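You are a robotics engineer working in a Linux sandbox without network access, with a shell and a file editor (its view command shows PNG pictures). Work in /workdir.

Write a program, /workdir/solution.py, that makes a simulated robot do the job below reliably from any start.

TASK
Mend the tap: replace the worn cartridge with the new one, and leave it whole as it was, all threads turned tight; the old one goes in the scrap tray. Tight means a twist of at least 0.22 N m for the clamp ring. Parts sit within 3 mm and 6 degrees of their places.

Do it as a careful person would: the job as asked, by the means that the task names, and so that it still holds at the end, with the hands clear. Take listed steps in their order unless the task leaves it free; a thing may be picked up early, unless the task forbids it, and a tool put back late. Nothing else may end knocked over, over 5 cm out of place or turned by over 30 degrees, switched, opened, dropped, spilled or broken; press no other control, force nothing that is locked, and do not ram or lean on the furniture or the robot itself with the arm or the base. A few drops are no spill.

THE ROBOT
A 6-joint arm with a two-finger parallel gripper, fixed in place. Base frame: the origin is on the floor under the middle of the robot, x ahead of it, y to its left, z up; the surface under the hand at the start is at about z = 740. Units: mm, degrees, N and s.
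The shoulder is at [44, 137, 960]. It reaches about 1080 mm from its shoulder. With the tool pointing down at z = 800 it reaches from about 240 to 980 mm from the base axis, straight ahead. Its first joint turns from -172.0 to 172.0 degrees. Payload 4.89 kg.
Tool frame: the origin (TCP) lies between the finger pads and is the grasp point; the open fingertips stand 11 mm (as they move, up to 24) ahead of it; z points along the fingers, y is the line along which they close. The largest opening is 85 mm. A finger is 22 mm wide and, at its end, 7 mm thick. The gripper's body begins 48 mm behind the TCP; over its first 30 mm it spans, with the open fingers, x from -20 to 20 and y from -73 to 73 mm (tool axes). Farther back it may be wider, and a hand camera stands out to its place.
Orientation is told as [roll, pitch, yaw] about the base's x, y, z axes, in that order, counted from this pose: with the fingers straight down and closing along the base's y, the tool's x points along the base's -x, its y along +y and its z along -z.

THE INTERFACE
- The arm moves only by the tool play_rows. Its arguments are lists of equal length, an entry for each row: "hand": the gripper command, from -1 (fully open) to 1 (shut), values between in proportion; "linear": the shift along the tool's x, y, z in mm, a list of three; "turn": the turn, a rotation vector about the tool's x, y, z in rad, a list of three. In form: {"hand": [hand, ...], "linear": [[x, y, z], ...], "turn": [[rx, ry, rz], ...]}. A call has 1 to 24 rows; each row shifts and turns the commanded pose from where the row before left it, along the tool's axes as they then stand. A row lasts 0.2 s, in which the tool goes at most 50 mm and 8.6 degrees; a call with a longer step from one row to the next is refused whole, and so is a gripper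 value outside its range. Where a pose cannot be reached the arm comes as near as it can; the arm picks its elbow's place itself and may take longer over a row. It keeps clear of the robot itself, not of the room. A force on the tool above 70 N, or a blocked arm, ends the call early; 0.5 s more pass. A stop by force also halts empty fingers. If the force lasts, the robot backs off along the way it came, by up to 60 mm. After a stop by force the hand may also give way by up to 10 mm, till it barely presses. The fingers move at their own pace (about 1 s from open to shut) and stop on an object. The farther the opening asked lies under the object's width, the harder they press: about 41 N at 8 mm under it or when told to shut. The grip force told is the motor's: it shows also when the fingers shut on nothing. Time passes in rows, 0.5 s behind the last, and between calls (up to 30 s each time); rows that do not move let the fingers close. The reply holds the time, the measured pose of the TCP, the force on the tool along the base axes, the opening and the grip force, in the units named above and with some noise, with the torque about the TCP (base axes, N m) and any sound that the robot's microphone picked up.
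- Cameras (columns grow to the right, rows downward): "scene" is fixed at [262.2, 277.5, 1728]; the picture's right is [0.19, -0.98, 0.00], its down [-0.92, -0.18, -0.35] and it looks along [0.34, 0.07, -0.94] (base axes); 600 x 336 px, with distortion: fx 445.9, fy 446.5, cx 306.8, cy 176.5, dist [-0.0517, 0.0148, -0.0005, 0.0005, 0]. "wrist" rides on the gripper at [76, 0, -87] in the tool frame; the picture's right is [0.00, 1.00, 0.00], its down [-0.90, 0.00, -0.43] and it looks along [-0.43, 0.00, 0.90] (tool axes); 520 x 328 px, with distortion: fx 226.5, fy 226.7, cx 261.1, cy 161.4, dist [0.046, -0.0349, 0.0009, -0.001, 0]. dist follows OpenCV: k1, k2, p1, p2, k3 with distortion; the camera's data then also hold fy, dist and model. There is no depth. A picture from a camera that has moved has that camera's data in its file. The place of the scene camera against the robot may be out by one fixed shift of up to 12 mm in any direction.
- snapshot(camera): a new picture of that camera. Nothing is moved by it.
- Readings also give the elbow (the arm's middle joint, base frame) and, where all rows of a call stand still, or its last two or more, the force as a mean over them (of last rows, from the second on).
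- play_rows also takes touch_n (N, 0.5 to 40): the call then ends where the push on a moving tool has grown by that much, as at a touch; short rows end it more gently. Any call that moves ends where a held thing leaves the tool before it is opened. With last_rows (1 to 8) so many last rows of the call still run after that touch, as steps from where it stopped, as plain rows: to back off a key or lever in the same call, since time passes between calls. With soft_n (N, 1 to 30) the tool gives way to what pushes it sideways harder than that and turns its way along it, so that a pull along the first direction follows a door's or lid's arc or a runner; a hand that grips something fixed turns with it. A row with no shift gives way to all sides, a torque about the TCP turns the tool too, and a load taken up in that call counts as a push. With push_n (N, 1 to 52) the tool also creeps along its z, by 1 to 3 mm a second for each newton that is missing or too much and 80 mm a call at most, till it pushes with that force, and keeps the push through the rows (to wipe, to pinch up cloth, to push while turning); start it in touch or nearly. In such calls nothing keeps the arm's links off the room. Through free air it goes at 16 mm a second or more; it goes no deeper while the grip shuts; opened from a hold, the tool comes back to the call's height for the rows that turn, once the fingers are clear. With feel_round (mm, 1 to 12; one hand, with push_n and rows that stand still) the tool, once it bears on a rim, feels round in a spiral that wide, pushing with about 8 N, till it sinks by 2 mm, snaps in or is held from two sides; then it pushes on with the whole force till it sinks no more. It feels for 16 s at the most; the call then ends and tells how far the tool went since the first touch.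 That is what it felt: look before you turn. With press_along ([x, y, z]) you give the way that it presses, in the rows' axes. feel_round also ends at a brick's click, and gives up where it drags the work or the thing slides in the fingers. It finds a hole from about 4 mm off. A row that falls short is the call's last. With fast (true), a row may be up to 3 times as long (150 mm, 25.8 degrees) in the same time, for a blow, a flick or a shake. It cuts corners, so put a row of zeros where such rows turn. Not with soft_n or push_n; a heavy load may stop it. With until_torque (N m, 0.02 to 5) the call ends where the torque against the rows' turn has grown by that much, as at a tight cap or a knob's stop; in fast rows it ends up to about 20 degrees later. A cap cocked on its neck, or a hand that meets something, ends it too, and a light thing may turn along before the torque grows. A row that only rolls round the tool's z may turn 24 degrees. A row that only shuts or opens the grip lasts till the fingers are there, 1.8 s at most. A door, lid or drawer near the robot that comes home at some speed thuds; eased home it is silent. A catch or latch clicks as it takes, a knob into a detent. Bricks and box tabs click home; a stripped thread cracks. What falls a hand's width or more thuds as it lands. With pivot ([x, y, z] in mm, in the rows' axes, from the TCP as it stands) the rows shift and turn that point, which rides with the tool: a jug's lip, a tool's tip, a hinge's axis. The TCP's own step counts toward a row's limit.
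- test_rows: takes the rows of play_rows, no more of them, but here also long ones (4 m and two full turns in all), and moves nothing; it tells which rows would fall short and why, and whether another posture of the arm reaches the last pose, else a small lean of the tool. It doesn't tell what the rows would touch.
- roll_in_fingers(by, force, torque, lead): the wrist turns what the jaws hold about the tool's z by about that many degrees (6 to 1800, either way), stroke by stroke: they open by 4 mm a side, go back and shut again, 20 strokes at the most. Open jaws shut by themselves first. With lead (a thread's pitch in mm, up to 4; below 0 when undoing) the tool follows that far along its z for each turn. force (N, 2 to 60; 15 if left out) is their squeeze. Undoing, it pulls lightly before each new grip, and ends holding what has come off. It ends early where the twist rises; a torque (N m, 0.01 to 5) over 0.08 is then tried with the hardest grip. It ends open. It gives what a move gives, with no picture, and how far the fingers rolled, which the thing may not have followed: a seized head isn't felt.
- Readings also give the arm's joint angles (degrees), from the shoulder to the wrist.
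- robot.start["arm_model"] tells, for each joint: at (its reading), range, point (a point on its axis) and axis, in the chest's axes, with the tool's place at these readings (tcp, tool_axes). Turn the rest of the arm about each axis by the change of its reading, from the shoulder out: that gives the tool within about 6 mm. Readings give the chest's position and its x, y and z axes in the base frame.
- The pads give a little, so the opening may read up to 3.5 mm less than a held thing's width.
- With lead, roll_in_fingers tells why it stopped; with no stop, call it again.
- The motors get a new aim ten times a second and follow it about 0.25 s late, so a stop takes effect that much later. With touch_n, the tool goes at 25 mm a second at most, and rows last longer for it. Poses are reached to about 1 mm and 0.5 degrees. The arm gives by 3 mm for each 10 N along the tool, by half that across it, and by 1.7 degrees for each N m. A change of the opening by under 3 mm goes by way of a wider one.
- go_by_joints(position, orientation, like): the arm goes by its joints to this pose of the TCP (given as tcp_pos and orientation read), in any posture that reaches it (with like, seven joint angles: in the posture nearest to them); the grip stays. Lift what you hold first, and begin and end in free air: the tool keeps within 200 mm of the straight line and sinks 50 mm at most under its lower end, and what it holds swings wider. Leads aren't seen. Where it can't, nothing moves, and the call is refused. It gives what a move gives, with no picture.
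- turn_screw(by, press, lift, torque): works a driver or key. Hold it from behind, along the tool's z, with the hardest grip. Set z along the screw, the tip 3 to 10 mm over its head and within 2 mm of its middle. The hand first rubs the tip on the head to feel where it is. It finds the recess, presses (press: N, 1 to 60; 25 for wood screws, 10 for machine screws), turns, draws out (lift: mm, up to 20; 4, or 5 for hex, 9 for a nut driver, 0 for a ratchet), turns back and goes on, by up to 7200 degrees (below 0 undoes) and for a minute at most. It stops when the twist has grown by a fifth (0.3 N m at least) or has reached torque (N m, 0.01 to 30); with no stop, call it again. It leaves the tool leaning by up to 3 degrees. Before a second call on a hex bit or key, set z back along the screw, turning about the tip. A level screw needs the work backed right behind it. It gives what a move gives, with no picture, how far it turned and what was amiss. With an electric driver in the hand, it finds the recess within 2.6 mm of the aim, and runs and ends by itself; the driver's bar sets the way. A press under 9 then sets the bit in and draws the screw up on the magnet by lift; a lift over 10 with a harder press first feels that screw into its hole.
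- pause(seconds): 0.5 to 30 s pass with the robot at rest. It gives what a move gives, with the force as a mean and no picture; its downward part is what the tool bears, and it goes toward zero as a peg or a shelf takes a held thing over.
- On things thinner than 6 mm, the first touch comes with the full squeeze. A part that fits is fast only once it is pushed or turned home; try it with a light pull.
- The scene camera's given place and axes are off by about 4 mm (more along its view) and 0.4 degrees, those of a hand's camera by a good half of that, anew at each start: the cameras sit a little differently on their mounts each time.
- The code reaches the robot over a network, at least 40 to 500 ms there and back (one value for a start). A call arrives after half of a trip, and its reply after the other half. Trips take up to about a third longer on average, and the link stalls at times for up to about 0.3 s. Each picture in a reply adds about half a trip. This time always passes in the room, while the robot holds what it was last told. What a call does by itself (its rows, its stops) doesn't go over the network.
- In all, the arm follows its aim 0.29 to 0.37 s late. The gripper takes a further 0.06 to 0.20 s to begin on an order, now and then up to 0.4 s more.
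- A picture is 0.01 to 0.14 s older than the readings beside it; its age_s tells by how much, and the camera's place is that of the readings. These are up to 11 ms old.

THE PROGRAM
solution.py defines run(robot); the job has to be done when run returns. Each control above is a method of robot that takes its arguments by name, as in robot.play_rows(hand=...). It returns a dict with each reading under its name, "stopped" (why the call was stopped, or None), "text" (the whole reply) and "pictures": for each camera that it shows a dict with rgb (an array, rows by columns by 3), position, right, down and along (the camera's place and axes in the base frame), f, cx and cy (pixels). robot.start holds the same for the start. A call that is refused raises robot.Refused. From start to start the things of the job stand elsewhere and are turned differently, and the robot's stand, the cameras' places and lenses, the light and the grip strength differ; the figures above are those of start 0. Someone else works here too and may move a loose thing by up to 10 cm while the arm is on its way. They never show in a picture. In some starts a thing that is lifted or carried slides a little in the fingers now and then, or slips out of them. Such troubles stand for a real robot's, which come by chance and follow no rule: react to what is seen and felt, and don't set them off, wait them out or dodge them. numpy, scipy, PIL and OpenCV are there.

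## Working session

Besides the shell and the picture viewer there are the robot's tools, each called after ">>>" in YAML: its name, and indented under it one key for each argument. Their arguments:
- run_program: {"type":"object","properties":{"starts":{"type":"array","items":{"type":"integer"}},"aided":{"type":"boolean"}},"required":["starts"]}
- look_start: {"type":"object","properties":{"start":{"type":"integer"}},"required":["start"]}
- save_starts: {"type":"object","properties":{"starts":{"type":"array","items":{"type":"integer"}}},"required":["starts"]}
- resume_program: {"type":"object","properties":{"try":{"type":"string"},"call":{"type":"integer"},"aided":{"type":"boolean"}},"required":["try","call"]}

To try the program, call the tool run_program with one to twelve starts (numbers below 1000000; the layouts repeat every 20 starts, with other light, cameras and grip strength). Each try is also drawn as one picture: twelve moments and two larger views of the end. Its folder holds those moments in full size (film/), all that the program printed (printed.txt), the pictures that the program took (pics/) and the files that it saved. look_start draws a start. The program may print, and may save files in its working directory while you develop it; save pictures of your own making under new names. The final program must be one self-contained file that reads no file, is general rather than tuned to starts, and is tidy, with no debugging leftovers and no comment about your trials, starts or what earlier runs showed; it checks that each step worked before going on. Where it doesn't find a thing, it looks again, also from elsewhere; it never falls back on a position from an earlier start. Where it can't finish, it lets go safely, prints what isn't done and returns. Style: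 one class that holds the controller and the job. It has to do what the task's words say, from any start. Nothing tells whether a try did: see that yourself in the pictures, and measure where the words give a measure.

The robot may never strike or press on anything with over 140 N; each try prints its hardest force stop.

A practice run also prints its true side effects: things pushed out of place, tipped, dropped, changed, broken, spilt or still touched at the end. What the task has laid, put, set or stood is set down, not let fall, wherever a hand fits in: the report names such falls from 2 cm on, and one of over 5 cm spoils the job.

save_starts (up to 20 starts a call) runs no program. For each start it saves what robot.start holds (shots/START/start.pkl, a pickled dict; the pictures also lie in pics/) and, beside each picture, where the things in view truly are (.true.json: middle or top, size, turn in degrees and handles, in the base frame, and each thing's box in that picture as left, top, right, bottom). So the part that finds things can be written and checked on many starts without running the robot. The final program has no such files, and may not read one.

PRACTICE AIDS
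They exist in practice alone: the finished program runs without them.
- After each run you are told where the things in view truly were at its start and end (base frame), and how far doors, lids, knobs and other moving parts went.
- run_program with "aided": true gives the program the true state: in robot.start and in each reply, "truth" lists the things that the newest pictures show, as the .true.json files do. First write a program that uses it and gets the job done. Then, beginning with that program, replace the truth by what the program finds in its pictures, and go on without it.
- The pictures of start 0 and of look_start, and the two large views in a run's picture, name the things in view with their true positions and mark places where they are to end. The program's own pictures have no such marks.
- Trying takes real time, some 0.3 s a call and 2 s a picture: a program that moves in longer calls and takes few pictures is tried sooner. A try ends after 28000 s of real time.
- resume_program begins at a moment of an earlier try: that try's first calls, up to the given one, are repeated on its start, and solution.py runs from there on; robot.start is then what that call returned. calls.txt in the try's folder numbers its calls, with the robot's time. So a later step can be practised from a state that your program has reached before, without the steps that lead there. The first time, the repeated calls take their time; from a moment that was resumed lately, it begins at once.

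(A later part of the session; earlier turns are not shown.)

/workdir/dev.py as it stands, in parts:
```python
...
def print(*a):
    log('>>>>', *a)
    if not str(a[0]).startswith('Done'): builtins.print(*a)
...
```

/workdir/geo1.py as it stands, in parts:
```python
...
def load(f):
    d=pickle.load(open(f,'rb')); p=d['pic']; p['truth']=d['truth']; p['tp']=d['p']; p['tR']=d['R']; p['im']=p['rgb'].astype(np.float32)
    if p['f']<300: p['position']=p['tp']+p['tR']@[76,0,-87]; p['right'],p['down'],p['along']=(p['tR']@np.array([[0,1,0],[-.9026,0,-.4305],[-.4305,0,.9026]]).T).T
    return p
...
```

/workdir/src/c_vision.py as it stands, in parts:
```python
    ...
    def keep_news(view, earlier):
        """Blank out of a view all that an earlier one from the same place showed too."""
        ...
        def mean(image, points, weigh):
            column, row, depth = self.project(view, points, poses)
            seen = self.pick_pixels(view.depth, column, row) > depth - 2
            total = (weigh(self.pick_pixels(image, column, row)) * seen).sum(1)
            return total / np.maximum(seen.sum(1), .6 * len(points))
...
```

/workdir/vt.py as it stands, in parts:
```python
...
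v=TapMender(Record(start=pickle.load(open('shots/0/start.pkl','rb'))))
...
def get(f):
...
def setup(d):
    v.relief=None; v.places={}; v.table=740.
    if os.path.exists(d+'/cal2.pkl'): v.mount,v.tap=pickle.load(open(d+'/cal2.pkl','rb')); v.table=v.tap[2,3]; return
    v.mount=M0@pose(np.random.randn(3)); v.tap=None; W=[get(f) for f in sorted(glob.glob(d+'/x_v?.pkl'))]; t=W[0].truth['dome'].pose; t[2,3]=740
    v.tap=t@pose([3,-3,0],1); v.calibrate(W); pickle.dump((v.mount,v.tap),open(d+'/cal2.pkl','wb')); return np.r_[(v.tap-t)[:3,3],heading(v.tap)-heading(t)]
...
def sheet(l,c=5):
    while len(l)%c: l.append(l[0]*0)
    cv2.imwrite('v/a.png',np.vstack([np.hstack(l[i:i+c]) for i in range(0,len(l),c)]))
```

```bash
cd /workdir && for s in 60 63 78; do echo == $s; grep -n -B12 "out of reach" runs/021_start$s/log.txt | grep -vE 'File|raise|\^' | head -50 | cut -c1-220; done
```

```text
== 60
702-    grip = self.choose(fresh, self.obstacles(without=name, floor=floor),
703-                       10 if len(fresh) == len(grips) else 25)
705-    q = super().choose(counted(), obstacles, enough); a = s.as_aim(q.way[2])
708-RuntimeError: no way within reach was found
709-
710-      #287 1  t 479.1 [ 355.2 -246.8  192.6] [0.2, -0.1, -110.1] F [0.4, 0.5, -0.1] Tz -0.01 w 54.1 0.0 
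711-      #288 1  t 480.5 [ 355.1 -247.1  193.6] [0.2, -0.1, -110.1] F [0.3, 0.1, 0.6] Tz 0.0 w 69.7 0.0 
712:      #289 5  t 481.4 [ 354.4 -247.5  201.2] [0.4, 0.0, -110.1] F [-0.6, 0.7, -0.5] Tz 0.03 w 69.7 0.0 ['out of reach, approached as far as the arm can: row 1 (row 1: joint 3 at its end (1 is at the shoulder); short 
--
876-  located lever upright 0.66 [-179.   45.    0.] yaw 78.4 tilt 0
877-    choose after 1 room 26 [-179.   45.   68.] [78.4  0.   0. ] (0, 0) 42
878-      #367 4  t 594.1 [-179.    45.2  189.4] [-0.1, -0.1, 78.2] F [-0.7, 0.9, 0.3] Tz 0.0 w 55.9 0.0 
879-      #368 6  t 596.0 [-178.8   43.7   69.4] [-0.1, -0.2, 78.4] F [0.6, 0.9, -0.4] Tz 0.0 w 55.9 0.1 
880-      #369 picture 62 wrist [('new ca', [18.2, -197.1, 32.2], -26.0, 0), ('dome c', [0.3, -0.1, 96.2], -90.0, 0), ('tap le', [-186.7, 12.0, 12.2], -10.0, 0)]
881-     refine lever 1  0.65 [-178.5   44.4    0. ] yaw 78.4 tilt 0 px 1.0
882-     by_mark [-180.9   44.1    0. ]
883-      #370 10 {'touch_n': 7} t 599.4 [-180.8   43.    22.2] [-0.1, -0.1, 78.4] F [0.6, 1.3, -0.8] Tz -0.02 w 55.9 0.1 
884-      #371 1  t 600.7 [-180.6   43.1   22.4] [0.2, 0.3, 78.4] F [0.1, -0.1, 0.1] Tz 0.03 w 42.1 11.5 
885-      #372 5  t 602.5 [-181.    44.6   48. ] [0.2, 0.3, 78.4] F [-0.1, -0.4, -0.7] Tz 0.01 w 42.1 11.3 
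886-      #374 4  t 604.3 [-180.9   43.7   79.8] [0.2, 0.3, 78.4] F [0.4, 0.1, -0.3] Tz -0.02 w 42.1 11.4 
887-      #376 9  t 607.0 [-121.   168.9  189.8] [-0.4, 0.0, 82.6] F [-0.4, 0.7, -1.6] Tz 0.02 w 42.1 11.8 
888:      #377 8  t 609.3 [-120.4  167.1  159.5] [28.6, 29.7, 82.1] F [-0.7, 0.6, -1.9] Tz -0.02 w 42.1 11.5 ['out of reach, approached as far as the arm can: row 6 (row 6: joint 3 at its end (1 is at the shoulder); shor
889:>>>> trouble ('lever',) the arm was stopped (a pose is out of reach)
890-olution.py", line 1358, in retry
891-    try: f(*a); return True
894-    m.travel(pose(place + [0, 0, 190], yaw) @ FLIP); m.move(pose(place + [0, 0, h], yaw, pitch, roll) @ FLIP)
897-    return self.play([self.aim + share * way for share in shares + [1]], **options)
901:RuntimeError: the arm was stopped (a pose is out of reach)
--
918-   confirm lever upright 0.67 [-119.9  167.8    0. ] yaw 5.6 tilt 0
919-  located lever upright 0.67 [-119.9  167.8    0. ] yaw 5.6 tilt 0
920-    choose after 1 room 40 [-119.9  167.8   68. ] [5.7 0.  0. ] (0, 0) 42
921-      #395 6  t 632.6 [-119.9  167.1   67.2] [-0.2, 0.0, 5.6] F [0.4, 0.4, -0.5] Tz 0.02 w 56.4 0.1 
922-      #396 picture 64 wrist [('new ca', [18.2, -197.1, 32.2], -26.0, 0), ('dome c', [0.3, -0.1, 96.2], -90.0, 0), ('tap le', [-152.6, 165.0, 12.2], -85.0, 0)]
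923-     refine lever 1  0.66 [-121.6  168.2    0. ] yaw 5.6 tilt 0 px 2.3
924-     by_mark [-120.2  168.3    0. ]
925-      #397 9 {'touch_n': 7} t 635.6 [-120.6  168.1   22.7] [-0.2, 0.0, 5.5] F [0.7, 0.0, 0.2] Tz -0.01 w 56.4 0.2 
926-      #398 1  t 637.6 [-120.6  168.1   22.7] [-0.2, 0.0, 5.5] F [0.2, -0.5, -1.4] Tz 0.0 w 42.1 12.2 
927-      #399 5  t 639.4 [-120.3  168.2   47.8] [-0.2, 0.0, 5.5] F [1.5, -0.1, -1.1] Tz 0.0 w 42.1 12.1 
928-      #401 4  t 641.1 [-120.   168.7   79.7] [-0.2, 0.0, 5.5] F [0.5, -0.2, -1.3] Tz 0.0 w 42.1 13.2 
929-      #403 16  t 645.3 [-191.3  287.1  189.9] [-0.1, -0.1, 115.6] F [0.0, 0.3, -1.9] Tz -0.03 w 42.1 12.4 
930:      #404 10  t 647.0 [-192.4  285.3  163.3] [13.6, 17.6, 115.4] F [-0.5, 0.0, -1.2] Tz 0.02 w 42.1 12.5 ['out of reach, approached as far as the arm can: row 4 (row 4: joint 3 at its end (1 is at the shoulder); sho
931:>>>> trouble ('lever',) the arm was stopped (a pose is out of reach)
932-olution.py", line 1358, in retry
933-    try: f(*a); return True
936-    m.travel(pose(place + [0, 0, 190], yaw) @ FLIP); m.move(pose(place + [0, 0, h], yaw, pitch, roll) @ FLIP)
939-    return self.play([self.aim + share * way for share in shares + [1]], **options)
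943:RuntimeError: the arm was stopped (a pose is out of reach)
--
1511-     doubt
== 63
479-      test: short would fall short: row 1 (row 1: joint 3 at its end (1 is at the shoulder); short by 430.0 mm and 106.0 degrees; no clear posture reaches the
480-      test: short would fall short: row 1 (row 1: joint 3 at its end (1 is at the shoulder); short by 395.0 mm and 106.0 degrees; no clear posture reaches the
481-      test: short would fall short: row 1 (row 1: joint 3 at its end (1 is at the shoulder); short by 360.0 mm and 106.0 degrees; no clear posture reaches the
482-      test: short would fall short: row 1 (row 1: joint 3 at its end (1 is at the shoulder); short by 325.0 mm and 105.0 degrees; no clear posture reaches the
483-      test: short would fall short: row 1 (row 1: joint 3 at its end (1 is at the shoulder); short by 290.0 mm and 104.0 degrees; no clear posture reaches the
484-      test: short would fall short: row 1 (row 1: joint 3 at its end (1 is at the shoulder); short by 255.0 mm and 104.0 degrees; no clear posture reaches the
485-      test: short would fall short: row 1 (row 1: joint 3 at its end (1 is at the shoulder); short by 220.0 mm and 101.0 degrees; no clear posture reaches the
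486-      test: short would fall short: row 1 (row 1: joint 3 at its end (1 is at the shoulder); short by 185.0 mm and 101.0 degrees; no clear posture reaches the
487-      test: short would fall short: row 1 (row 1: joint 3 at its end (1 is at the shoulder); short by 150.0 mm and 99.0 degrees; no clear posture reaches the 
488-      test: short would fall short: row 1 (row 1: joint 3 at its end (1 is at the shoulder); short by 116.0 mm and 96.0 degrees; no clear posture reaches the 
489-      test: short would fall short: row 1 (row 1: joint 3 at its end (1 is at the shoulder); short by 81.0 mm and 91.0 degrees; no clear posture reaches the l
490-      test: short would fall short: row 1 (row 1: joint 3 at its end (1 is at the shoulder); short by 46.0 mm and 76.0 degrees; no clear posture reaches the l
491:>>>> trouble ('lever',) a pose is out of reach
494-    log('   inspect', name, s.show(lead)); f = super().inspect(name, lead); log('   ->', s.show(f)); return f
497-    views.append(self.view_from(fits[0].pose[:3, 3], CLEAR, self.aim[3] + aside))
500-    self.travel(self.within_reach(tool))
504:RuntimeError: a pose is out of reach
== 78
653-   confirm lever upright 0.71 [-257.   264.9    0. ] yaw 131.2 tilt 0
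654-  located lever upright 0.71 [-257.   264.9    0. ] yaw 131.2 tilt 0
655-    choose after 1 room 40 [-257.   264.9   68. ] [131.2   0.    0. ] (0, 0) 42
656-      #357 6  t 576.2 [-258.   266.1   69.1] [0.1, -0.3, 131.3] F [0.2, -0.4, 0.2] Tz 0.0 w 55.9 0.0 
657-      #358 picture 63 wrist [('new ca', [-94.9, -369.0, 31.5], 120.0, 0), ('dome c', [-203.9, -263.9, 14.5], -10.0, 0), ('tap le', [-235.6, 239.1, 11.5], 41.0, 0)]
658-     refine lever 1  0.69 [-256.8  265.1    0. ] yaw 131.2 tilt 0 px 0.4
659-     by_mark [-257.3  264.1    0. ]
660-      #359 10 {'touch_n': 7} t 579.5 [-258.1  265.2   23.9] [0.1, -0.3, 131.3] F [-0.1, -0.5, 1.1] Tz -0.03 w 55.9 0.0 
661-      #360 1  t 581.1 [-258.2  265.1   24. ] [-0.3, 0.0, 131.3] F [1.0, -0.1, 0.6] Tz -0.02 w 42.2 24.1 
662-      #361 5  t 582.9 [-257.6  264.1   48.5] [-0.3, 0.0, 131.3] F [-0.2, 0.4, -1.5] Tz -0.04 w 42.2 24.1 
663-      #363 4  t 584.8 [-257.2  264.4   80.5] [0.2, 0.0, 131.3] F [0.5, -0.9, -1.3] Tz -0.01 w 42.2 23.5 
664-      #365 9  t 587.6 [-120.   287.6  190.2] [-0.2, 0.1, 112.6] F [0.2, 0.4, -0.9] Tz -0.03 w 42.2 23.1 
665:      #366 9  t 589.2 [-120.1  287.4  164.3] [27.3, 2.4, 112.4] F [-1.0, -0.4, -0.7] Tz -0.03 w 42.2 23.7 ['out of reach, approached as far as the arm can: row 4 (row 4: joint 3 at its end (1 is at the shoulder); sho
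666:>>>> trouble ('lever',) the arm was stopped (a pose is out of reach)
667-olution.py", line 1358, in retry
668-    try: f(*a); return True
671-    m.travel(pose(place + [0, 0, 190], yaw) @ FLIP); m.move(pose(place + [0, 0, h], yaw, pitch, roll) @ FLIP)
674-    return self.play([self.aim + share * way for share in shares + [1]], **options)
678:RuntimeError: the arm was stopped (a pose is out of reach)
--
849-      #444 6  t 727.2 [-192.2  191.8  137.1] [-0.1, -29.9, 131.8] F [0.9, -0.1, -1.2] Tz 0.01 w 42.3 39.3 
850-      #445 12  t 730.4 [-192.1  192.3  137.5] [-0.1, 59.9, 131.8] F [0.2, -0.1, -1.2] Tz 0.0 w 42.3 39.9 
851-      #446 19 {'touch_n': 4} t 733.7 [-191.4  192.2   94. ] [-0.1, 59.8, 131.7] F [0.7, -0.2, 0.5] Tz -0.01 w 42.3 40.2 ['stopped in row 13: TOUCH']
852-      #447 1  t 735.2 [-192.4  192.3   94. ] [-0.2, 59.9, 131.7] F [-0.4, -0.3, 0.2] Tz 0.0 w 42.3 21.2 
853-      #448 10 {'touch_n': 14} t 741.7 [-263.2  272.2   22.8] [-0.1, 60.4, 131.7] F [0.3, -1.8, 4.4] Tz -0.02 w 42.3 22.6 
854-      #449 1  t 742.7 [-263.2  272.2   23. ] [-0.1, 60.1, 131.8] F [-0.3, 0.4, 2.1] Tz 0.02 w 42.3 21.9 
855-      #450 1  t 743.9 [-263.3  272.3   21.9] [-0.1, 60.1, 131.8] F [0.0, -0.1, 0.2] Tz -0.02 w 58.5 0.1 
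856-      #451 6  t 745.9 [-289.4  301.    44.4] [0.0, 60.1, 131.8] F [-0.2, 0.5, 0.7] Tz 0.0 w 58.5 0.1 
857-  locate lever
858-   inspect lever other 0.00 [-262.   270.9   17.8] yaw 160.4 tilt 89
859-      #454 7  t 748.5 [-289.8  300.9  190.4] [0.0, 60.1, 131.8] F [0.2, 0.7, 0.5] Tz -0.01 w 58.5 0.2 
860-      test: short would fall short: row 1 (row 1: joint 3 at its end (1 is at the shoulder); short by 12.0 mm and 48.0 degrees; another posture of the arm rea
861:      #457 19  t 750.4 [-287.7  291.5  189.7] [-0.5, 52.0, 114.5] F [0.4, 0.2, 1.1] Tz 0.01 w 58.5 0.1 ['out of reach, approached as far as the arm can: row 3 (row 3: joint 3 at its end (1 is at the shoulder); short 
862:>>>> trouble ('lever',) the arm was stopped (a pose is out of reach)
--
866-    self.travel(self.within_reach(tool))
869-    self.move(self.within_reach(way[-1]))
872-    return self.play([self.aim + share * way for share in shares + [1]], **options)
876:RuntimeError: the arm was stopped (a pose is out of reach)
877-
878-      #458 1  t 751.4 [-287.9  291.5  189.7] [-0.3, 52.1, 114.6] F [0.9, 0.8, 0.5] Tz 0.03 w 58.5 0.0 
879-      #459 1  t 752.7 [-287.8  291.5  190.5] [-0.4, 52.0, 114.1] F [0.7, 0.0, 0.4] Tz 0.01 w 74.5 0.0 
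880:      #460 6  t 753.7 [-288.4  291.9  191.8] [-0.5, 51.9, 114.1] F [0.7, -0.2, -0.5] Tz -0.02 w 74.5 0.0 ['out of reach, approached as far as the arm can: row 1 (row 1: joint 3 at its end (1 is at the shoulder); shor
```

```bash
cd /workdir && grep -n "^  tap" runs/021_start{60,63,78,77}/log.txt | cut -c1-200; sed -n 380,480p runs/021_start63/log.txt | grep -vE 'File|raise|\^' | cut -c1-200
```

```text
runs/021_start60/log.txt:51:  tap [579.7 450.1 740.8] 0.03695480097432494 {'tray': 'upright 0.88 [  15.8 -311.2    0. ] yaw 89.9 tilt 0', 'new': 'upright 0.77 [  17.7 -197.8    0. ] yaw -0.0 tilt 0'}
runs/021_start63/log.txt:48:  tap [629.9 499.9 740.8] -0.1500288407827803 {'tray': 'upright 0.86 [  97.4 -239.2    0. ] yaw 164.0 tilt 0', 'new': 'upright 0.66 [ -66.7 -149.7    0. ] yaw 0.2 tilt 0'}
runs/021_start78/log.txt:47:  tap [579.7 400.  741.5] 0.032785000961879085 {'tray': 'upright 0.86 [  65.1 -229.9    0. ] yaw 52.3 tilt 0', 'new': 'lying 0.69 [ -57.4 -200.8   17.3] yaw -88.3 tilt 90'}
runs/021_start77/log.txt:50:  tap [579.9 499.9 740. ] 0.0934678101366041 {'tray': 'upright 0.86 [  16.4 -310.9    0. ] yaw 90.7 tilt 0', 'new': 'lying 0.67 [ -15.4 -150.    17.3] yaw -73.1 tilt 90'}
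    grip = self.pick(name, self.stand_up(name))
    self.set_down(self.pick(name, fit).tilt)
    self.grasp(name, placed, tool, grip.width, grip.squeeze)
RuntimeError: the lever is not between the fingers

      #198 1  t 301.8 [-34.  -52.3  57.1] [0.0, 20.0, 177.6] F [-1.1, 0.2, -0.5] Tz 0.02 w 17.6 0.0 
      #199 1  t 302.9 [-34.  -52.3  57.1] [0.0, 20.0, 177.6] F [0.4, 0.7, -0.7] Tz 0.02 w 33.7 0.0 
      #200 6  t 304.9 [-49.  -51.8  99.9] [0.0, 20.0, 177.5] F [-0.2, 0.2, 0.2] Tz -0.01 w 33.7 0.1 
      #202 6  t 307.0 [-49.  -51.5 189.4] [0.0, 20.0, 177.5] F [0.1, 0.4, -0.3] Tz 0.0 w 33.7 0.0 
  locate lever
   inspect lever lying 0.46 [-32.8 -37.6  46.3] yaw 171.0 tilt 81
      #205 23  t 312.7 [-33.  -37.2 190.2] [0.0, 0.2, -0.4] F [0.9, 0.0, 0.3] Tz 0.02 w 33.7 0.2 
      #206 picture 38 wrist [('new ca', [-65.5, -151.1, 32.2], 18.0, 0), ('dome c', [0.1, 0.1, 96.2], -90.0, 0), ('tap le', [-149.1, -273.3, 12.2], -106.0, 0), ('worn c', [0.1, 0.1, 100.2], -90.0, 0)]
     search lever lying 0.67 [-38.4 -26.   39. ] yaw -88.9 tilt 90 | over 0.52 [-43.9 -20.8  43.5] yaw -81.9 tilt 180 | upright 0.46 [-44.5 -26.7  18. ] yaw -80.3 tilt 0
      #209 14  t 320.1 [-39.  -26.1 190.4] [0.1, 0.2, 109.9] F [-0.2, -0.3, -0.2] Tz -0.04 w 33.7 0.0 
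      #210 picture 39 wrist [('new ca', [-65.5, -151.1, 32.2], 18.0, 0), ('dome c', [0.1, 0.1, 96.2], -90.0, 0), ('tap le', [-149.1, -273.3, 12.2], -106.0, 0), ('worn c', [0.1, 0.1, 100.2], -90.0, 0)]
     search lever lying 0.69 [-33.9 -47.4  39. ] yaw 179.4 tilt 90 | over 0.50 [-35.1 -51.3  43.5] yaw 170.6 tilt 180 | upright 0.45 [-34.4 -63.6  18. ] yaw 178.9 tilt 0
     refine lever 2  0.40 [-38.5 -29.4  39. ] yaw -89.1 tilt 90 px 3.2
     refine lever 2  0.51 [-31.5 -18.2  10.3] yaw -82.6 tilt 93 px 4.2
     refine lever 2  0.36 [-43.7 -20.9  43.5] yaw -81.9 tilt 180 px 0.2
     refine lever 2  0.41 [-38.  -20.   25.9] yaw -79.7 tilt 171 px 1.3
     refine lever 2  0.29 [-41.8 -29.8  18. ] yaw -77.5 tilt 0 px 3.7
     doubt
     refine lever 2  0.33 [-41.3 -29.8   6.6] yaw -75.5 tilt 10 px 5.3
     doubt
     refine lever 2  0.41 [-34.6 -47.9  39. ] yaw 178.8 tilt 90 px 0.9
     refine lever 2  0.46 [-32.5 -49.5  47.1] yaw -173.8 tilt 95 px 4.1
     refine lever 2  0.41 [-35.6 -47.8  43.5] yaw 168.6 tilt 180 px 3.1
     refine lever 2  0.48 [-33.9 -47.6  37.7] yaw 170.1 tilt 170 px 2.3
     refine lever 2  0.29 [-35.1 -64.   18. ] yaw 179.6 tilt 0 px 0.7
     doubt
     refine lever 2  0.31 [-40.2 -47.4   6.8] yaw 171.0 tilt 18 px 15.2
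     doubt
   -> None
      #213 16  t 328.8 [ -0.3  -0.4 339.7] [0.0, 0.1, -0.1] F [0.9, 0.4, -0.2] Tz -0.03 w 33.7 0.1 
      #214 picture 40 wrist [('new ca', [-65.5, -151.1, 32.2], 18.0, 0), ('dome c', [0.1, 0.1, 96.2], -90.0, 0), ('tap le', [-149.1, -273.3, 12.2], -106.0, 0), ('worn c', [0.1, 0.1, 100.2], -90.0, 0)]
      #217 8  t 331.8 [ -20.2 -220.1  339.6] [0.1, 0.0, -0.1] F [0.5, 0.7, 1.1] Tz 0.0 w 33.7 0.1 
      #218 picture 41 wrist [('new ca', [-65.5, -151.1, 32.2], 18.0, 0), ('dome c', [0.1, 0.1, 96.2], -90.0, 0), ('tap le', [-149.1, -273.3, 12.2], -106.0, 0), ('worn c', [0.1, 0.1, 100.2], -90.0, 0)]
      #221 9  t 335.0 [-249.3 -130.   339.9] [0.0, 0.0, -0.1] F [-0.2, -0.4, 0.2] Tz -0.03 w 33.7 0.1 
      #222 picture 42 wrist [('new ca', [-65.5, -151.1, 32.2], 18.0, 0), ('dome c', [0.1, 0.1, 96.2], -90.0, 0), ('tap le', [-149.1, -273.3, 12.2], -106.0, 0)]
      #225 9  t 338.2 [-249.9  129.5  339.4] [0.0, 0.1, -0.1] F [-0.4, -0.1, -1.1] Tz 0.05 w 33.7 0.0 
      #226 picture 43 wrist [('new ca', [-65.5, -151.1, 32.2], 18.0, 0), ('dome c', [0.1, 0.1, 96.2], -90.0, 0), ('tap le', [-149.1, -273.3, 12.2], -106.0, 0)]
      test: short would fall short: row 1 (row 1: joint 3 at its end (1 is at the shoulder); short by 73.0 mm and 0.0 degrees; no clear posture reaches the la
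      test: short would fall short: row 1 (row 1: joint 3 at its end (1 is at the shoulder); short by 32.0 mm and 0.0 degrees; no clear posture reaches the la
      #231 8  t 341.5 [-65.  165.9 340. ] [0.1, 0.0, -0.1] F [0.7, -0.5, -0.3] Tz 0.01 w 33.7 0.1 
      #232 picture 44 wrist [('new ca', [-65.5, -151.1, 32.2], 18.0, 0), ('dome c', [0.1, 0.1, 96.2], -90.0, 0), ('tap le', [-149.1, -273.3, 12.2], -106.0, 0), ('worn c', [0.1, 0.1, 100.2], -90.0, 0)]
     search lever over 0.62 [-123.6 -283.6   25.5] yaw -21.2 tilt 180 | upright 0.59 [-118.2 -282.6    0. ] yaw -15.7 tilt 0 | lying 0.49 [-116.1 -262.8   21. ] yaw -3.6 tilt 90
     search lever lying 0.58 [ 241. -228.   41.] yaw 153.4 tilt 90 | over 0.47 [ 270.1 -266.7   25.5] yaw -87.6 tilt 180 | upright 0.42 [ 221.2 -213.2    8. ] yaw 159.4 tilt 0
     search lever lying 0.85 [526.7 500.9  41. ] yaw 47.7 tilt 90 | over 0.50 [450.1 480.2  38.3] yaw -94.5 tilt 180 | upright 0.47 [520.5 502.6  20. ] yaw -120.4 tilt 0
     search lever lying 0.58 [ 240.8 -228.    41. ] yaw 153.7 tilt 90 | over 0.48 [ 257.6 -257.6   41.5] yaw -88.4 tilt 180 | upright 0.46 [ 223.4 -200.     8. ] yaw 146.7 tilt 0
     search lever lying 0.84 [ 518.1 -474.1   41. ] yaw -47.4 tilt 90 | over 0.54 [ 474.8 -483.7   25.5] yaw 84.9 tilt 180 | upright 0.48 [ 500.1 -463.4   20. ] yaw 119.9 tilt 0
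     search lever lying 0.64 [235.3 -73.1  41. ] yaw 172.3 tilt 90 | over 0.42 [ 210.7 -177.5   25.5] yaw 103.1 tilt 180 | upright 0.33 [ 212.8 -143.1    0. ] yaw 80.1 tilt 0
     search lever upright 0.69 [-116.6 -282.5    0. ] yaw -18.5 tilt 0 | over 0.59 [-123.1 -281.2   25.5] yaw -15.4 tilt 180 | lying 0.55 [-189.  -282.9   21. ] yaw 176.4 tilt 90
     search lever over 0.55 [224.4 -14.9  25.5] yaw -99.0 tilt 180 | lying 0.50 [275.4  54.1  41. ] yaw 60.1 tilt 90 | upright 0.46 [226.   28.8   0. ] yaw 79.7 tilt 0
     search lever upright 0.69 [-116.5 -282.5    0. ] yaw -18.4 tilt 0 | over 0.59 [-123.  -281.2   25.5] yaw -15.5 tilt 180 | lying 0.55 [-122.2 -291.5   21. ] yaw -9.5 tilt 90
     search lever over 0.53 [247.1  11.7  45.5] yaw -105.9 tilt 180 | lying 0.51 [239.9  55.1  41. ] yaw 50.3 tilt 90 | upright 0.46 [225.2  26.    0. ] yaw 80.1 tilt 0
     search lever lying 0.73 [476.1 276.5  21. ] yaw -143.1 tilt 90 | over 0.43 [453.6 267.8  25.5] yaw -131.9 tilt 180 | upright 0.41 [455.1 266.8   0. ] yaw -129.6 tilt 0
     search lever lying 0.73 [476.1 276.5  21. ] yaw -143.3 tilt 90 | over 0.47 [455.1 324.2  25.5] yaw -104.7 tilt 180 | upright 0.45 [507.7 288.1  20. ] yaw -119.1 tilt 0
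     search lever upright 0.64 [-118.1 -283.     0. ] yaw -15.9 tilt 0 | over 0.59 [-118.7 -283.2   25.5] yaw -13.1 tilt 180 | lying 0.45 [-122.3 -293.    21. ] yaw -8.6 tilt 90
     search lever lying 0.73 [405.6 549.4  21. ] yaw -134.0 tilt 90 | over 0.54 [378.  485.   25.5] yaw 42.8 tilt 180 | upright 0.40 [417.8 527.5   0. ] yaw -114.0 tilt 0
     search lever upright 0.64 [-118.1 -283.     0. ] yaw -15.9 tilt 0 | over 0.59 [-118.7 -283.2   25.5] yaw -13.1 tilt 180 | lying 0.46 [-179.9 -243.7   21. ] yaw 173.3 tilt 90
     search lever lying 0.83 [317.3 407.2  21. ] yaw 49.0 tilt 90 | over 0.55 [363.2 467.2  25.5] yaw 40.4 tilt 180 | upright 0.45 [362.2 468.2   0. ] yaw 39.6 tilt 0
     search lever lying 0.83 [317.3 407.3  21. ] yaw 49.1 tilt 90 | over 0.55 [362.6 466.3  25.5] yaw 40.1 tilt 180 | upright 0.46 [307.4 405.    0. ] yaw -123.3 tilt 0
     search lever lying 0.34 [-75.5  39.8  39. ] yaw 78.1 tilt 90 | over 0.29 [-57.7  34.4  43.5] yaw 83.2 tilt 180 | upright 0.27 [-56.6  38.   18. ] yaw 75.8 tilt 0
     search lever over 0.42 [402.1 263.3  25.5] yaw 121.4 tilt 180 | lying 0.38 [371.6 281.1  21. ] yaw 109.8 tilt 90 | upright 0.38 [393.8 288.3   0. ] yaw 87.4 tilt 0
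     search lever upright 0.55 [-119.6 -283.6    0. ] yaw -15.5 tilt 0 | over 0.48 [-121.  -282.8   25.5] yaw -3.7 tilt 180 | lying 0.43 [-117.  -262.9   21. ] yaw -7.2 tilt 90
     search lever lying 0.75 [ 378.  -499.2   27.6] yaw 133.4 tilt 90 | over 0.59 [ 331.1 -413.9   25.5] yaw -44.3 tilt 180 | upright 0.45 [ 360.1 -444.6    0. ] yaw -40.1 tilt 0
     search lever upright 0.55 [-119.5 -283.5    0. ] yaw -15.4 tilt 0 | over 0.48 [-121.  -282.8   25.5] yaw -3.8 tilt 180 | lying 0.43 [-117.  -262.7   21. ] yaw -7.2 tilt 90
     search lever lying 0.37 [-76.9 -36.3  39. ] yaw -80.6 tilt 90 | over 0.31 [ 7.4 -5.1 43.5] yaw -24.9 tilt 180 | upright 0.26 [-51.8 -36.9  18. ] yaw -76.6 tilt 0
     search lever over 0.52 [402.5  92.8  34.8] yaw 87.1 tilt 180 | lying 0.45 [341.7  79.9  21. ] yaw 108.7 tilt 90 | upright 0.40 [386.9  83.7   8. ] yaw 77.3 tilt 0
     search lever lying 0.55 [174.8 -30.5  21. ] yaw 96.2 tilt 90 | over 0.55 [216.9 -54.2  25.5] yaw 94.6 tilt 180 | upright 0.45 [ 212.4 -110.6    0. ] yaw -86.7 tilt 0
     search lever lying 0.68 [ 422.4 -302.    21. ] yaw 141.7 tilt 90 | over 0.59 [ 357.6 -235.9   45.5] yaw 101.0 tilt 180 | upright 0.50 [ 346.4 -215.2   20. ] yaw 94.5 tilt 0
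     search lever over 0.55 [216.9 -54.2  25.5] yaw 94.6 tilt 180 | lying 0.46 [ 190.5 -110.1   21. ] yaw -97.8 tilt 90 | upright 0.45 [ 212.4 -110.7    0. ] yaw -86.7 tilt 0
     search lever lying 0.68 [ 422.4 -302.    21. ] yaw 141.7 tilt 90 | over 0.58 [ 394.8 -318.7   25.5] yaw -91.9 tilt 180 | upright 0.48 [ 394.6 -318.8    0. ] yaw -72.0 tilt 0
     search lever lying 0.54 [ 25.1 -31.8  39. ] yaw 1.4 tilt 90 | over 0.52 [ 24.8 -47.   43.5] yaw 8.4 tilt 180 | upright 0.47 [ 24.1 -47.4  18. ] yaw -0.7 tilt 0
     search lever lying 0.41 [-40.4 -22.1  39. ] yaw 166.0 tilt 90 | over 0.40 [-44.7 -37.7  43.5] yaw 157.7 tilt 180 | upright 0.39 [-37.9 -36.   18. ] yaw 158.9 tilt 0
   inspect lever lying 0.83 [317.3 407.3  21. ] yaw 49.1 tilt 90
      test: short would fall short: row 1 (row 1: joint 3 at its end (1 is at the shoulder); short by 465.0 mm and 0.0 degrees; no clear posture reaches the l
      test: short would fall short: row 1 (row 1: joint 3 at its end (1 is at the shoulder); short by 432.0 mm and 0.0 degrees; no clear posture reaches the l
      test: short would fall short: row 1 (row 1: joint 3 at its end (1 is at the shoulder); short by 400.0 mm and 0.0 degrees; no clear posture reaches the l
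      test: short would fall short: row 1 (row 1: joint 3 at its end (1 is at the shoulder); short by 367.0 mm and 0.0 degrees; no clear posture reaches the l
      test: short would fall short: row 1 (row 1: joint 3 at its end (1 is at the shoulder); short by 335.0 mm and 0.0 degrees; no clear posture reaches the l
      test: short would fall short: row 1 (row 1: joint 3 at its end (1 is at the shoulder); short by 304.0 mm and 0.0 degrees; no clear posture reaches the l
      test: short would fall short: row 1 (row 1: joint 3 at its end (1 is at the shoulder); short by 274.0 mm and 0.0 degrees; no clear posture reaches the l
      test: short would fall short: row 1 (row 1: joint 3 at its end (1 is at the shoulder); short by 243.0 mm and 0.0 degrees; no clear posture reaches the l
      test: short would fall short: row 1 (row 1: joint 3 at its end (1 is at the shoulder); short by 210.0 mm and 0.0 degrees; no clear posture reaches the l
      test: short would fall short: row 1 (row 1: joint 3 at its end (1 is at the shoulder); short by 163.0 mm and 0.0 degrees; no clear posture reaches the l
      test: short would fall short: row 1 (row 1: joint 3 at its end (1 is at the shoulder); short by 87.0 mm and 0.0 degrees; no clear posture reaches the la
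      #246 8  t 375.8 [ 39.9 140.1 190.5] [0.0, 0.1, -0.1] F [0.1, -0.6, -0.5] Tz 0.02 w 33.7 0.1 
      #247 picture 45 wrist [('new ca', [-65.5, -151.1, 32.2], 18.0, 0), ('dome c', [0.1, 0.1, 96.2], -90.0, 0), ('tap le', [-149.1, -273.3, 12.2], -106.0, 0), ('worn c', [0.1, 0.1, 100.2], -90.0, 0)]
     search lever lying 0.58 [339.1 470.   21. ] yaw -134.6 tilt 90 | over 0.47 [391.6 496.6  25.5] yaw -123.6 tilt 180 | upright 0.36 [357.  464.9   0. ] yaw -125.4 tilt 0
      test: short would fall short: row 1 (row 1: joint 3 at its end (1 is at the shoulder); short by 430.0 mm and 106.0 degrees; no clear posture reaches the
      test: short would fall short: row 1 (row 1: joint 3 at its end (1 is at the shoulder); short by 395.0 mm and 106.0 degrees; no clear posture reaches the
```

```bash
cd /workdir && sed -n '/picture 15 /,/picture 27 /p' runs/021_start60/log.txt | grep -vE 'File|raise|\^|search|refine' | cut -c1-220 | tail -60
```

```text
     doubt
     doubt
   on_tap lever fitted 0.35 [-12.9  -3.1 128.8] yaw -128.6 tilt 21
      #86 7  t 110.2 [ -0.9  -1.5 339.6] [-0.2, 0.0, 0.2] F [0.6, -0.2, 0.2] Tz 0.02 w 54.5 0.1 
      #87 picture 17 wrist [('new ca', [18.2, -197.1, 32.2], -26.0, 0), ('dome c', [0.3, -0.1, 96.2], -90.0, 0), ('tap le', [-273.0, -514.0, 12.2], 55.0, 180), ('worn c', [0.3, -0.1, 100.2], -90.0, 0)]
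      #90 8  t 113.3 [ -20.1 -220.3  339.7] [0.2, 0.0, -0.3] F [0.8, -0.2, -0.6] Tz 0.01 w 54.5 0.0 
      #91 picture 18 wrist [('new ca', [18.2, -197.1, 32.2], -26.0, 0), ('dome c', [0.3, -0.1, 96.2], -90.0, 0), ('tap le', [-273.0, -514.0, 12.2], 55.0, 180), ('worn c', [0.3, -0.1, 100.2], -90.0, 0)]
      #94 9  t 116.9 [-250.3 -129.4  339.3] [0.1, 0.0, 0.1] F [0.2, 0.1, 0.6] Tz -0.01 w 54.5 0.1 
      #95 picture 19 wrist [('new ca', [18.2, -197.1, 32.2], -26.0, 0), ('dome c', [0.3, -0.1, 96.2], -90.0, 0), ('tap le', [-273.0, -514.0, 12.2], 55.0, 180)]
      #98 9  t 120.2 [-249.7  130.2  340.3] [0.1, 0.0, 0.3] F [0.5, 0.0, -0.6] Tz -0.01 w 54.5 0.0 
      #99 picture 20 wrist [('new ca', [18.2, -197.1, 32.2], -26.0, 0), ('dome c', [0.3, -0.1, 96.2], -90.0, 0), ('tap le', [-273.0, -514.0, 12.2], 55.0, 180)]
      #102 9  t 123.5 [-19.7 220.2 340.9] [0.2, 0.0, 0.3] F [0.4, 0.2, -0.5] Tz -0.04 w 54.5 0.1 
      #103 picture 21 wrist [('new ca', [18.2, -197.1, 32.2], -26.0, 0), ('dome c', [0.3, -0.1, 96.2], -90.0, 0), ('tap le', [-273.0, -514.0, 12.2], 55.0, 180), ('worn c', [0.3, -0.1, 100.2], -90.0, 0)]
   inspect lever lying 0.80 [ 382.5 -282.5   21. ] yaw 165.3 tilt 90
      test: short would fall short: row 1 (row 1: joint 3 at its end (1 is at the shoulder); short by 41.0 mm and 0.0 degrees; no clear posture reaches the la
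      #107 18  t 158.7 [ 346.1 -289.5  188.5] [0.1, -0.1, -0.1] F [0.2, -0.8, 0.2] Tz 0.03 w 54.5 0.0 
      #108 picture 22 wrist [('new ca', [18.2, -197.1, 32.2], -26.0, 0), ('dome c', [0.3, -0.1, 96.2], -90.0, 0), ('tap le', [-273.0, -514.0, 12.2], 55.0, 180)]
      #111 16  t 166.0 [ 332.8 -212.2  230.4] [0.1, 0.1, -110.2] F [0.2, -0.8, -0.4] Tz 0.04 w 54.5 0.1 
      #112 picture 23 wrist [('new ca', [18.2, -197.1, 32.2], -26.0, 0), ('dome c', [0.3, -0.1, 96.2], -90.0, 0), ('tap le', [-273.0, -514.0, 12.2], 55.0, 180)]
     doubt
     doubt
     doubt
     doubt
   -> None
   inspect lever over 0.73 [-247.3 -534.2   25.5] yaw -36.6 tilt 180
      #115 18  t 175.0 [-247.8 -533.9  189.7] [0.0, -0.2, 0.1] F [0.8, 0.0, -0.4] Tz 0.02 w 54.5 0.1 
      #116 picture 24 wrist [('new ca', [18.2, -197.1, 32.2], -26.0, 0), ('dome c', [0.3, -0.1, 96.2], -90.0, 0), ('tap le', [-273.0, -514.0, 12.2], 55.0, 180)]
      #119 14  t 182.4 [-246.8 -533.5  189.8] [-0.2, -0.1, -110.0] F [-0.3, -1.5, 0.4] Tz 0.04 w 54.5 0.0 
      #120 picture 25 wrist [('new ca', [18.2, -197.1, 32.2], -26.0, 0), ('dome c', [0.3, -0.1, 96.2], -90.0, 0), ('tap le', [-273.0, -514.0, 12.2], 55.0, 180)]
     doubt
     doubt
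     doubt
     doubt
   -> over 0.68 [-245.8 -533.4   25.5] yaw -34.7 tilt 180
  located lever over 0.68 [-245.8 -533.4   25.5] yaw -34.7 tilt 180
    choose after 2 room 40 [-245.8 -533.4   73.5] [-34.7   0.    0. ] (0, 0) 42
      #123 10  t 191.4 [-245.5 -533.8  189.9] [-0.1, -0.1, -34.9] F [0.1, 0.2, -0.2] Tz 0.01 w 56.3 0.1 
      #124 6  t 193.4 [-245.6 -532.8   72.2] [-0.1, -0.1, -35.0] F [-0.5, 0.3, -1.1] Tz 0.0 w 56.3 0.1 
      #125 picture 26 wrist [('new ca', [18.2, -197.1, 32.2], -26.0, 0), ('dome c', [0.3, -0.1, 96.2], -90.0, 0), ('tap le', [-273.0, -514.0, 12.2], 55.0, 180)]
      #126 9 {'touch_n': 7} t 196.5 [-246.6 -532.2   27.9] [-0.2, 0.0, -34.5] F [1.2, 0.2, -0.8] Tz -0.01 w 56.3 0.1 
      #127 1  t 198.7 [-246.7 -532.1   28. ] [-0.2, 0.0, -34.5] F [0.0, 0.0, 0.4] Tz 0.0 w 42.0 24.2 
      #128 5  t 200.4 [-247.  -532.6   54.1] [-0.2, -0.1, -34.5] F [0.7, 0.1, -1.4] Tz 0.0 w 42.0 25.3 
    choose after 4 room 31 [-168.  -360.    28.1] [60.2  0.   0. ]  
      #131 4  t 202.4 [-246.3 -533.3   79.8] [-0.2, -0.1, -34.5] F [0.3, 0.3, -1.0] Tz 0.02 w 42.0 25.1 
      #133 14  t 205.0 [-198.2 -427.5   81.8] [-0.3, 0.0, 22.5] F [-0.4, 0.7, -0.1] Tz -0.05 w 33.6 0.1 ['stopped in row 9: the held thing left the tool']
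>>>> trouble ('lever',) the lever slipped out of the fingers
8, in stand_up
    self.set_down(self.pick(name, fit).tilt)
    self.travel(hover)
    self.move(self.within_reach(way[-1]))
    return self.play([self.aim + share * way for share in shares + [1]], **options)
RuntimeError: the lever slipped out of the fingers

      #134 1  t 206.0 [-198.4 -427.6   81.8] [-0.3, 0.1, 22.4] F [-0.5, 0.2, 0.2] Tz -0.02 w 33.6 0.1 
      #135 1  t 207.4 [-198.4 -427.6   81.8] [-0.3, 0.1, 22.4] F [0.4, 0.0, 0.1] Tz 0.01 w 49.5 0.1 
      #136 5  t 209.2 [-198.1 -426.5  126.9] [-0.3, 0.1, 22.4] F [1.0, 0.2, 0.3] Tz 0.02 w 49.5 0.1 
      #138 5  t 211.1 [-198.5 -426.4  190.7] [-0.4, 0.1, 22.4] F [0.4, -0.4, -0.5] Tz 0.02 w 49.5 0.0 
  locate lever
      #141 14  t 215.0 [ -0.7  -1.2 189.8] [-0.2, 0.0, 0.3] F [0.3, -0.2, 0.4] Tz -0.02 w 49.5 0.0 
      #142 picture 27 wrist [('new ca', [18.2, -197.1, 32.2], -26.0, 0), ('dome c', [0.3, -0.1, 96.2], -90.0, 0), ('tap le', [-256.0, -488.0, 12.2], 85.0, 180), ('worn c', [0.3, -0.1, 100.2], -90.0, 0)]
```

```bash
cd /workdir && cat vt.py; grep -n "picture\|search new" runs/021_start78/log.txt | head -30 | cut -c1-170
```

```text
import pickle,glob,time,sys,os
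exec(''.join(open(f).read() for f in sorted(glob.glob('src/[a-e]_*.py'))))
np.set_printoptions(suppress=True,linewidth=200,precision=2)
M0=pose((76,0,-87)); M0[:3,:3]=Rotation.from_matrix(np.array([[0,1,0],[-.9026,0,-.4305],[-.4305,0,.9026]]).T).as_matrix()
v=TapMender(Record(start=pickle.load(open('shots/0/start.pkl','rb'))))
NAME={'new cartridge':'new','worn cartridge':'worn','dome cover':'dome','clamp ring':'ring','tap lever':'lever','scrap tray':'tray'}
def get(f):
    d=pickle.load(open(f,'rb')); v.last={'opening':d['opening']}
    T=np.eye(4); T[:3,:3]=d['R']; T[:3,3]=d['p']; w=v.digest(d['pic'],T if d['pic']['f']<300 else None)
    w.truth={}
    for t in d['truth'] or []:
        if t['name'] in NAME:
            n=NAME[t['name']]; c=np.array([*t['centre'][:2],t['foot_top_z'][0]]); yaw=t['yaw']+90*(n!='tray')
            if n=='lever': c[:2]+=33.5*np.array([np.cos(np.radians(yaw)),np.sin(np.radians(yaw))])*(1 if t['tilt']<90 else -1)
            w.truth[n]=Record(pose=pose(c,yaw),tilt=t['tilt'],centre=np.array(t['centre']))
    return w
def setup(d):
    v.relief=None; v.places={}; v.table=740.
    if os.path.exists(d+'/cal2.pkl'): v.mount,v.tap=pickle.load(open(d+'/cal2.pkl','rb')); v.table=v.tap[2,3]; return
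    v.mount=M0@pose(np.random.randn(3)); v.tap=None; W=[get(f) for f in sorted(glob.glob(d+'/x_v?.pkl'))]; t=W[0].truth['dome'].pose; t[2,3]=740
    v.tap=t@pose([3,-3,0],1); v.calibrate(W); pickle.dump((v.mount,v.tap),open(d+'/cal2.pkl','wb')); return np.r_[(v.tap-t)[:3,3],heading(v.tap)-heading(t)]
def draw(w,name,P,half=60,txt=''):
    e=v.expect(w,name,P); u,r,d=v.project(w,e.edge,P); c=np.array([u.mean(),r.mean()]).astype(int); x0,y0=np.clip(c,0,[520,328])-half
    im=np.pad(w.rgb,((200,200),(200,200),(0,0)))[y0+200:y0+200+2*half,x0+200:x0+200+2*half,::-1]; im=cv2.resize((255*(im/255)**.7).astype(np.uint8),(372,372),interpolation=cv2.INTER_CUBIC); sc=372/(2*half)
    seen=v.pick_pixels(w.depth,u[None],r[None])[0]>d-2
    for a,b,s in zip(u,r,seen): cv2.circle(im,(int((a-x0+.5)*sc),int((b-y0+.5)*sc)),1,(0,255,0) if s else (0,0,255),-1)
    cv2.putText(im,txt,(3,14),0,.5,(0,255,255),1); return im
def sheet(l,c=5):
    while len(l)%c: l.append(l[0]*0)
    cv2.imwrite('v/a.png',np.vstack([np.hstack(l[i:i+c]) for i in range(0,len(l),c)]))
1:      #1 picture 1 scene 
8:      #5 picture 2 wrist 
11:      #8 picture 3 wrist [('new ca', [-62.4, -215.6, 33.0], 108.0, 0), ('dome c', [-5.1, 1.8, 97.0], -90.0, 0), ('tap le', [-39.1, 2.1, 134.0], -90.0, 0)]
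13:      #11 picture 4 wrist [('new ca', [-62.4, -215.6, 33.0], 108.0, 0), ('dome c', [-5.1, 1.8, 97.0], -90.0, 0), ('tap le', [-39.1, 2.1, 134.0], -90.0, 0)]
15:      #14 picture 5 wrist [('new ca', [-62.4, -215.6, 33.0], 108.0, 0), ('dome c', [-5.1, 1.8, 97.0], -90.0, 0), ('tap le', [-39.1, 2.1, 134.0], -90.0, 0)]
17:      #17 picture 6 wrist [('new ca', [-62.4, -215.6, 33.0], 108.0, 0), ('dome c', [-5.1, 1.8, 97.0], -90.0, 0), ('tap le', [-39.1, 2.1, 134.0], -90.0, 0)]
19:      #20 picture 7 wrist [('new ca', [-62.4, -215.6, 33.0], 108.0, 0), ('dome c', [-5.1, 1.8, 97.0], -90.0, 0), ('tap le', [-39.1, 2.1, 134.0], -90.0, 0)]
22:      #26 picture 8 wrist [('new ca', [-54.8, -218.0, 31.5], 108.0, 0), ('dome c', [0.3, -0.0, 95.5], -90.0, 0), ('tap le', [-33.7, -0.0, 132.5], -90.0, 0)]
24:      #30 picture 9 wrist [('new ca', [-54.8, -218.0, 31.5], 108.0, 0), ('dome c', [0.3, -0.0, 95.5], -90.0, 0), ('tap le', [-33.7, -0.0, 132.5], -90.0, 0)]
26:      #34 picture 10 wrist [('new ca', [-54.8, -218.0, 31.5], 108.0, 0), ('dome c', [0.3, -0.0, 95.5], -90.0, 0), ('tap le', [-33.7, -0.0, 132.5], -90.0, 0)]
28:      #38 picture 11 wrist [('new ca', [-54.8, -218.0, 31.5], 108.0, 0), ('dome c', [0.3, -0.0, 95.5], -90.0, 0), ('tap le', [-33.7, -0.0, 132.5], -90.0, 0)]
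30:      #42 picture 12 wrist [('new ca', [-54.8, -218.0, 31.5], 108.0, 0), ('dome c', [0.3, -0.0, 95.5], -90.0, 0), ('tap le', [-33.7, -0.0, 132.5], -90.0, 0)]
36:     search new upright 0.67 [ -55.  -217.9    0. ] yaw -0.0 tilt 0 | lying 0.43 [ -55.3 -199.9   17.3] yaw -56.0 tilt 90
37:     search new upright 0.27 [ 523.  -149.2    0. ] yaw -0.0 tilt 0 | lying 0.25 [ 512.2 -112.9   17.3] yaw -65.9 tilt 90
38:     search new upright 0.66 [ -53.9 -218.8    0. ] yaw -0.0 tilt 0 | lying 0.36 [ -68.7 -207.8   17.3] yaw -37.3 tilt 90
39:     search new upright 0.26 [536.2 -21.8   0. ] yaw -0.0 tilt 0 | lying 0.25 [526.6 -47.8  17.3] yaw 109.8 tilt 90
40:     search new lying 0.21 [21.6 89.8 17.3] yaw -1.6 tilt 90 | upright 0.16 [20.7 66.  18. ] yaw -0.0 tilt 0
41:     search new upright 0.59 [ -54.8 -218.5    0. ] yaw -0.0 tilt 0 | lying 0.51 [ -69.6 -213.1   17.3] yaw -9.1 tilt 90
42:     search new upright 0.59 [ -54.8 -218.5    0. ] yaw -0.0 tilt 0 | lying 0.36 [ -48.9 -201.8   17.3] yaw -79.4 tilt 90
43:     search new lying 0.64 [ -65.4 -205.1   17.3] yaw -67.3 tilt 90 | upright 0.64 [ -55.6 -218.5    0. ] yaw -0.0 tilt 0
44:     search new lying 0.64 [ -65.4 -205.1   17.3] yaw -55.3 tilt 90 | upright 0.64 [ -55.5 -218.5    0. ] yaw -0.0 tilt 0
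45:     search new lying 0.69 [ -57.4 -200.8   17.3] yaw -88.3 tilt 90 | upright 0.44 [ -55.4 -214.7    0. ] yaw -0.0 tilt 0
46:     search new lying 0.27 [ 44.6 -58.3  17.3] yaw -72.7 tilt 90 | upright 0.21 [ 26.9 -83.5   0. ] yaw -0.0 tilt 0
51:      #46 picture 13 wrist [('new ca', [-54.8, -218.0, 31.5], 108.0, 0), ('dome c', [0.3, -0.0, 95.5], -90.0, 0), ('tap le', [-33.7, -0.0, 132.5], -90.0, 0)]
70:      #67 picture 14 wrist [('new ca', [-54.8, -218.0, 31.5], 108.0, 0), ('dome c', [0.3, -0.0, 95.5], -90.0, 0), ('tap le', [-177.7, 72.1, 11.5], -90.0, 0), ('worn c'
76:      #70 picture 15 wrist [('new ca', [-54.8, -218.0, 31.5], 108.0, 0), ('dome c', [0.3, -0.0, 95.5], -90.0, 0), ('tap le', [-177.7, 72.1, 11.5], -90.0, 0)]
92:      #87 picture 16 wrist [('new ca', [-54.8, -218.0, 31.5], 108.0, 0), ('dome c', [0.3, -0.0, 95.5], -90.0, 0), ('tap le', [-302.6, 125.1, 11.5], 72.0, 180), ('worn 
160:      #90 picture 17 wrist [('new ca', [-54.8, -218.0, 31.5], 108.0, 0), ('dome c', [0.3, -0.0, 95.5], -90.0, 0), ('tap le', [-302.6, 125.1, 11.5], 72.0, 180), ('worn
162:      #94 picture 18 wrist [('new ca', [-54.8, -218.0, 31.5], 108.0, 0), ('dome c', [0.3, -0.0, 95.5], -90.0, 0), ('tap le', [-302.6, 125.1, 11.5], 72.0, 180), ('worn
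164:      #98 picture 19 wrist [('new ca', [-54.8, -218.0, 31.5], 108.0, 0), ('dome c', [0.3, -0.0, 95.5], -90.0, 0), ('tap le', [-302.6, 125.1, 11.5], 72.0, 180), ('worn
```

```bash
cd /workdir && cat > t.py <<'E'
exec(open('vt.py').read())
d='runs/021_start63'; setup(d); v.bare,v.relief,pl=pickle.load(open(d+'/map.pkl','rb'))
L=[]
for a,b in zip(range(8,13),range(40,45)):
    e=get(d+'/x_%03d.pkl'%a); w=get(d+'/x_%03d.pkl'%b); print((w.camera-e.camera)[:3,3], w.rgb.mean(), e.rgb.mean())
    v.keep_news(w,e); m=(abs(w.edges).sum(2)>0)
    im=w.rgb[:,:,::-1].copy(); im[~m]*=.35; L.append(im.astype(np.uint8))
L.append(cv2.resize(np.dstack([np.uint8(np.clip(v.relief,0,255)),np.uint8(np.clip(v.bare*2,0,255)),np.uint8(v.relief>=20)*120]),(520,328)))
sheet(L,3)
E
python t.py
```

```text
[ 0.46 -1.24 -0.5 ] 77.586 87.860344
[ 0.21  0.12 -0.43] 75.11671 87.764725
[ 0.8   0.17 -0.2 ] 82.912125 85.4439
[-0.1  -0.63 -0.3 ] 77.121414 84.05957
[-0.3  -0.48  0.2 ] 80.33388 75.29096
```

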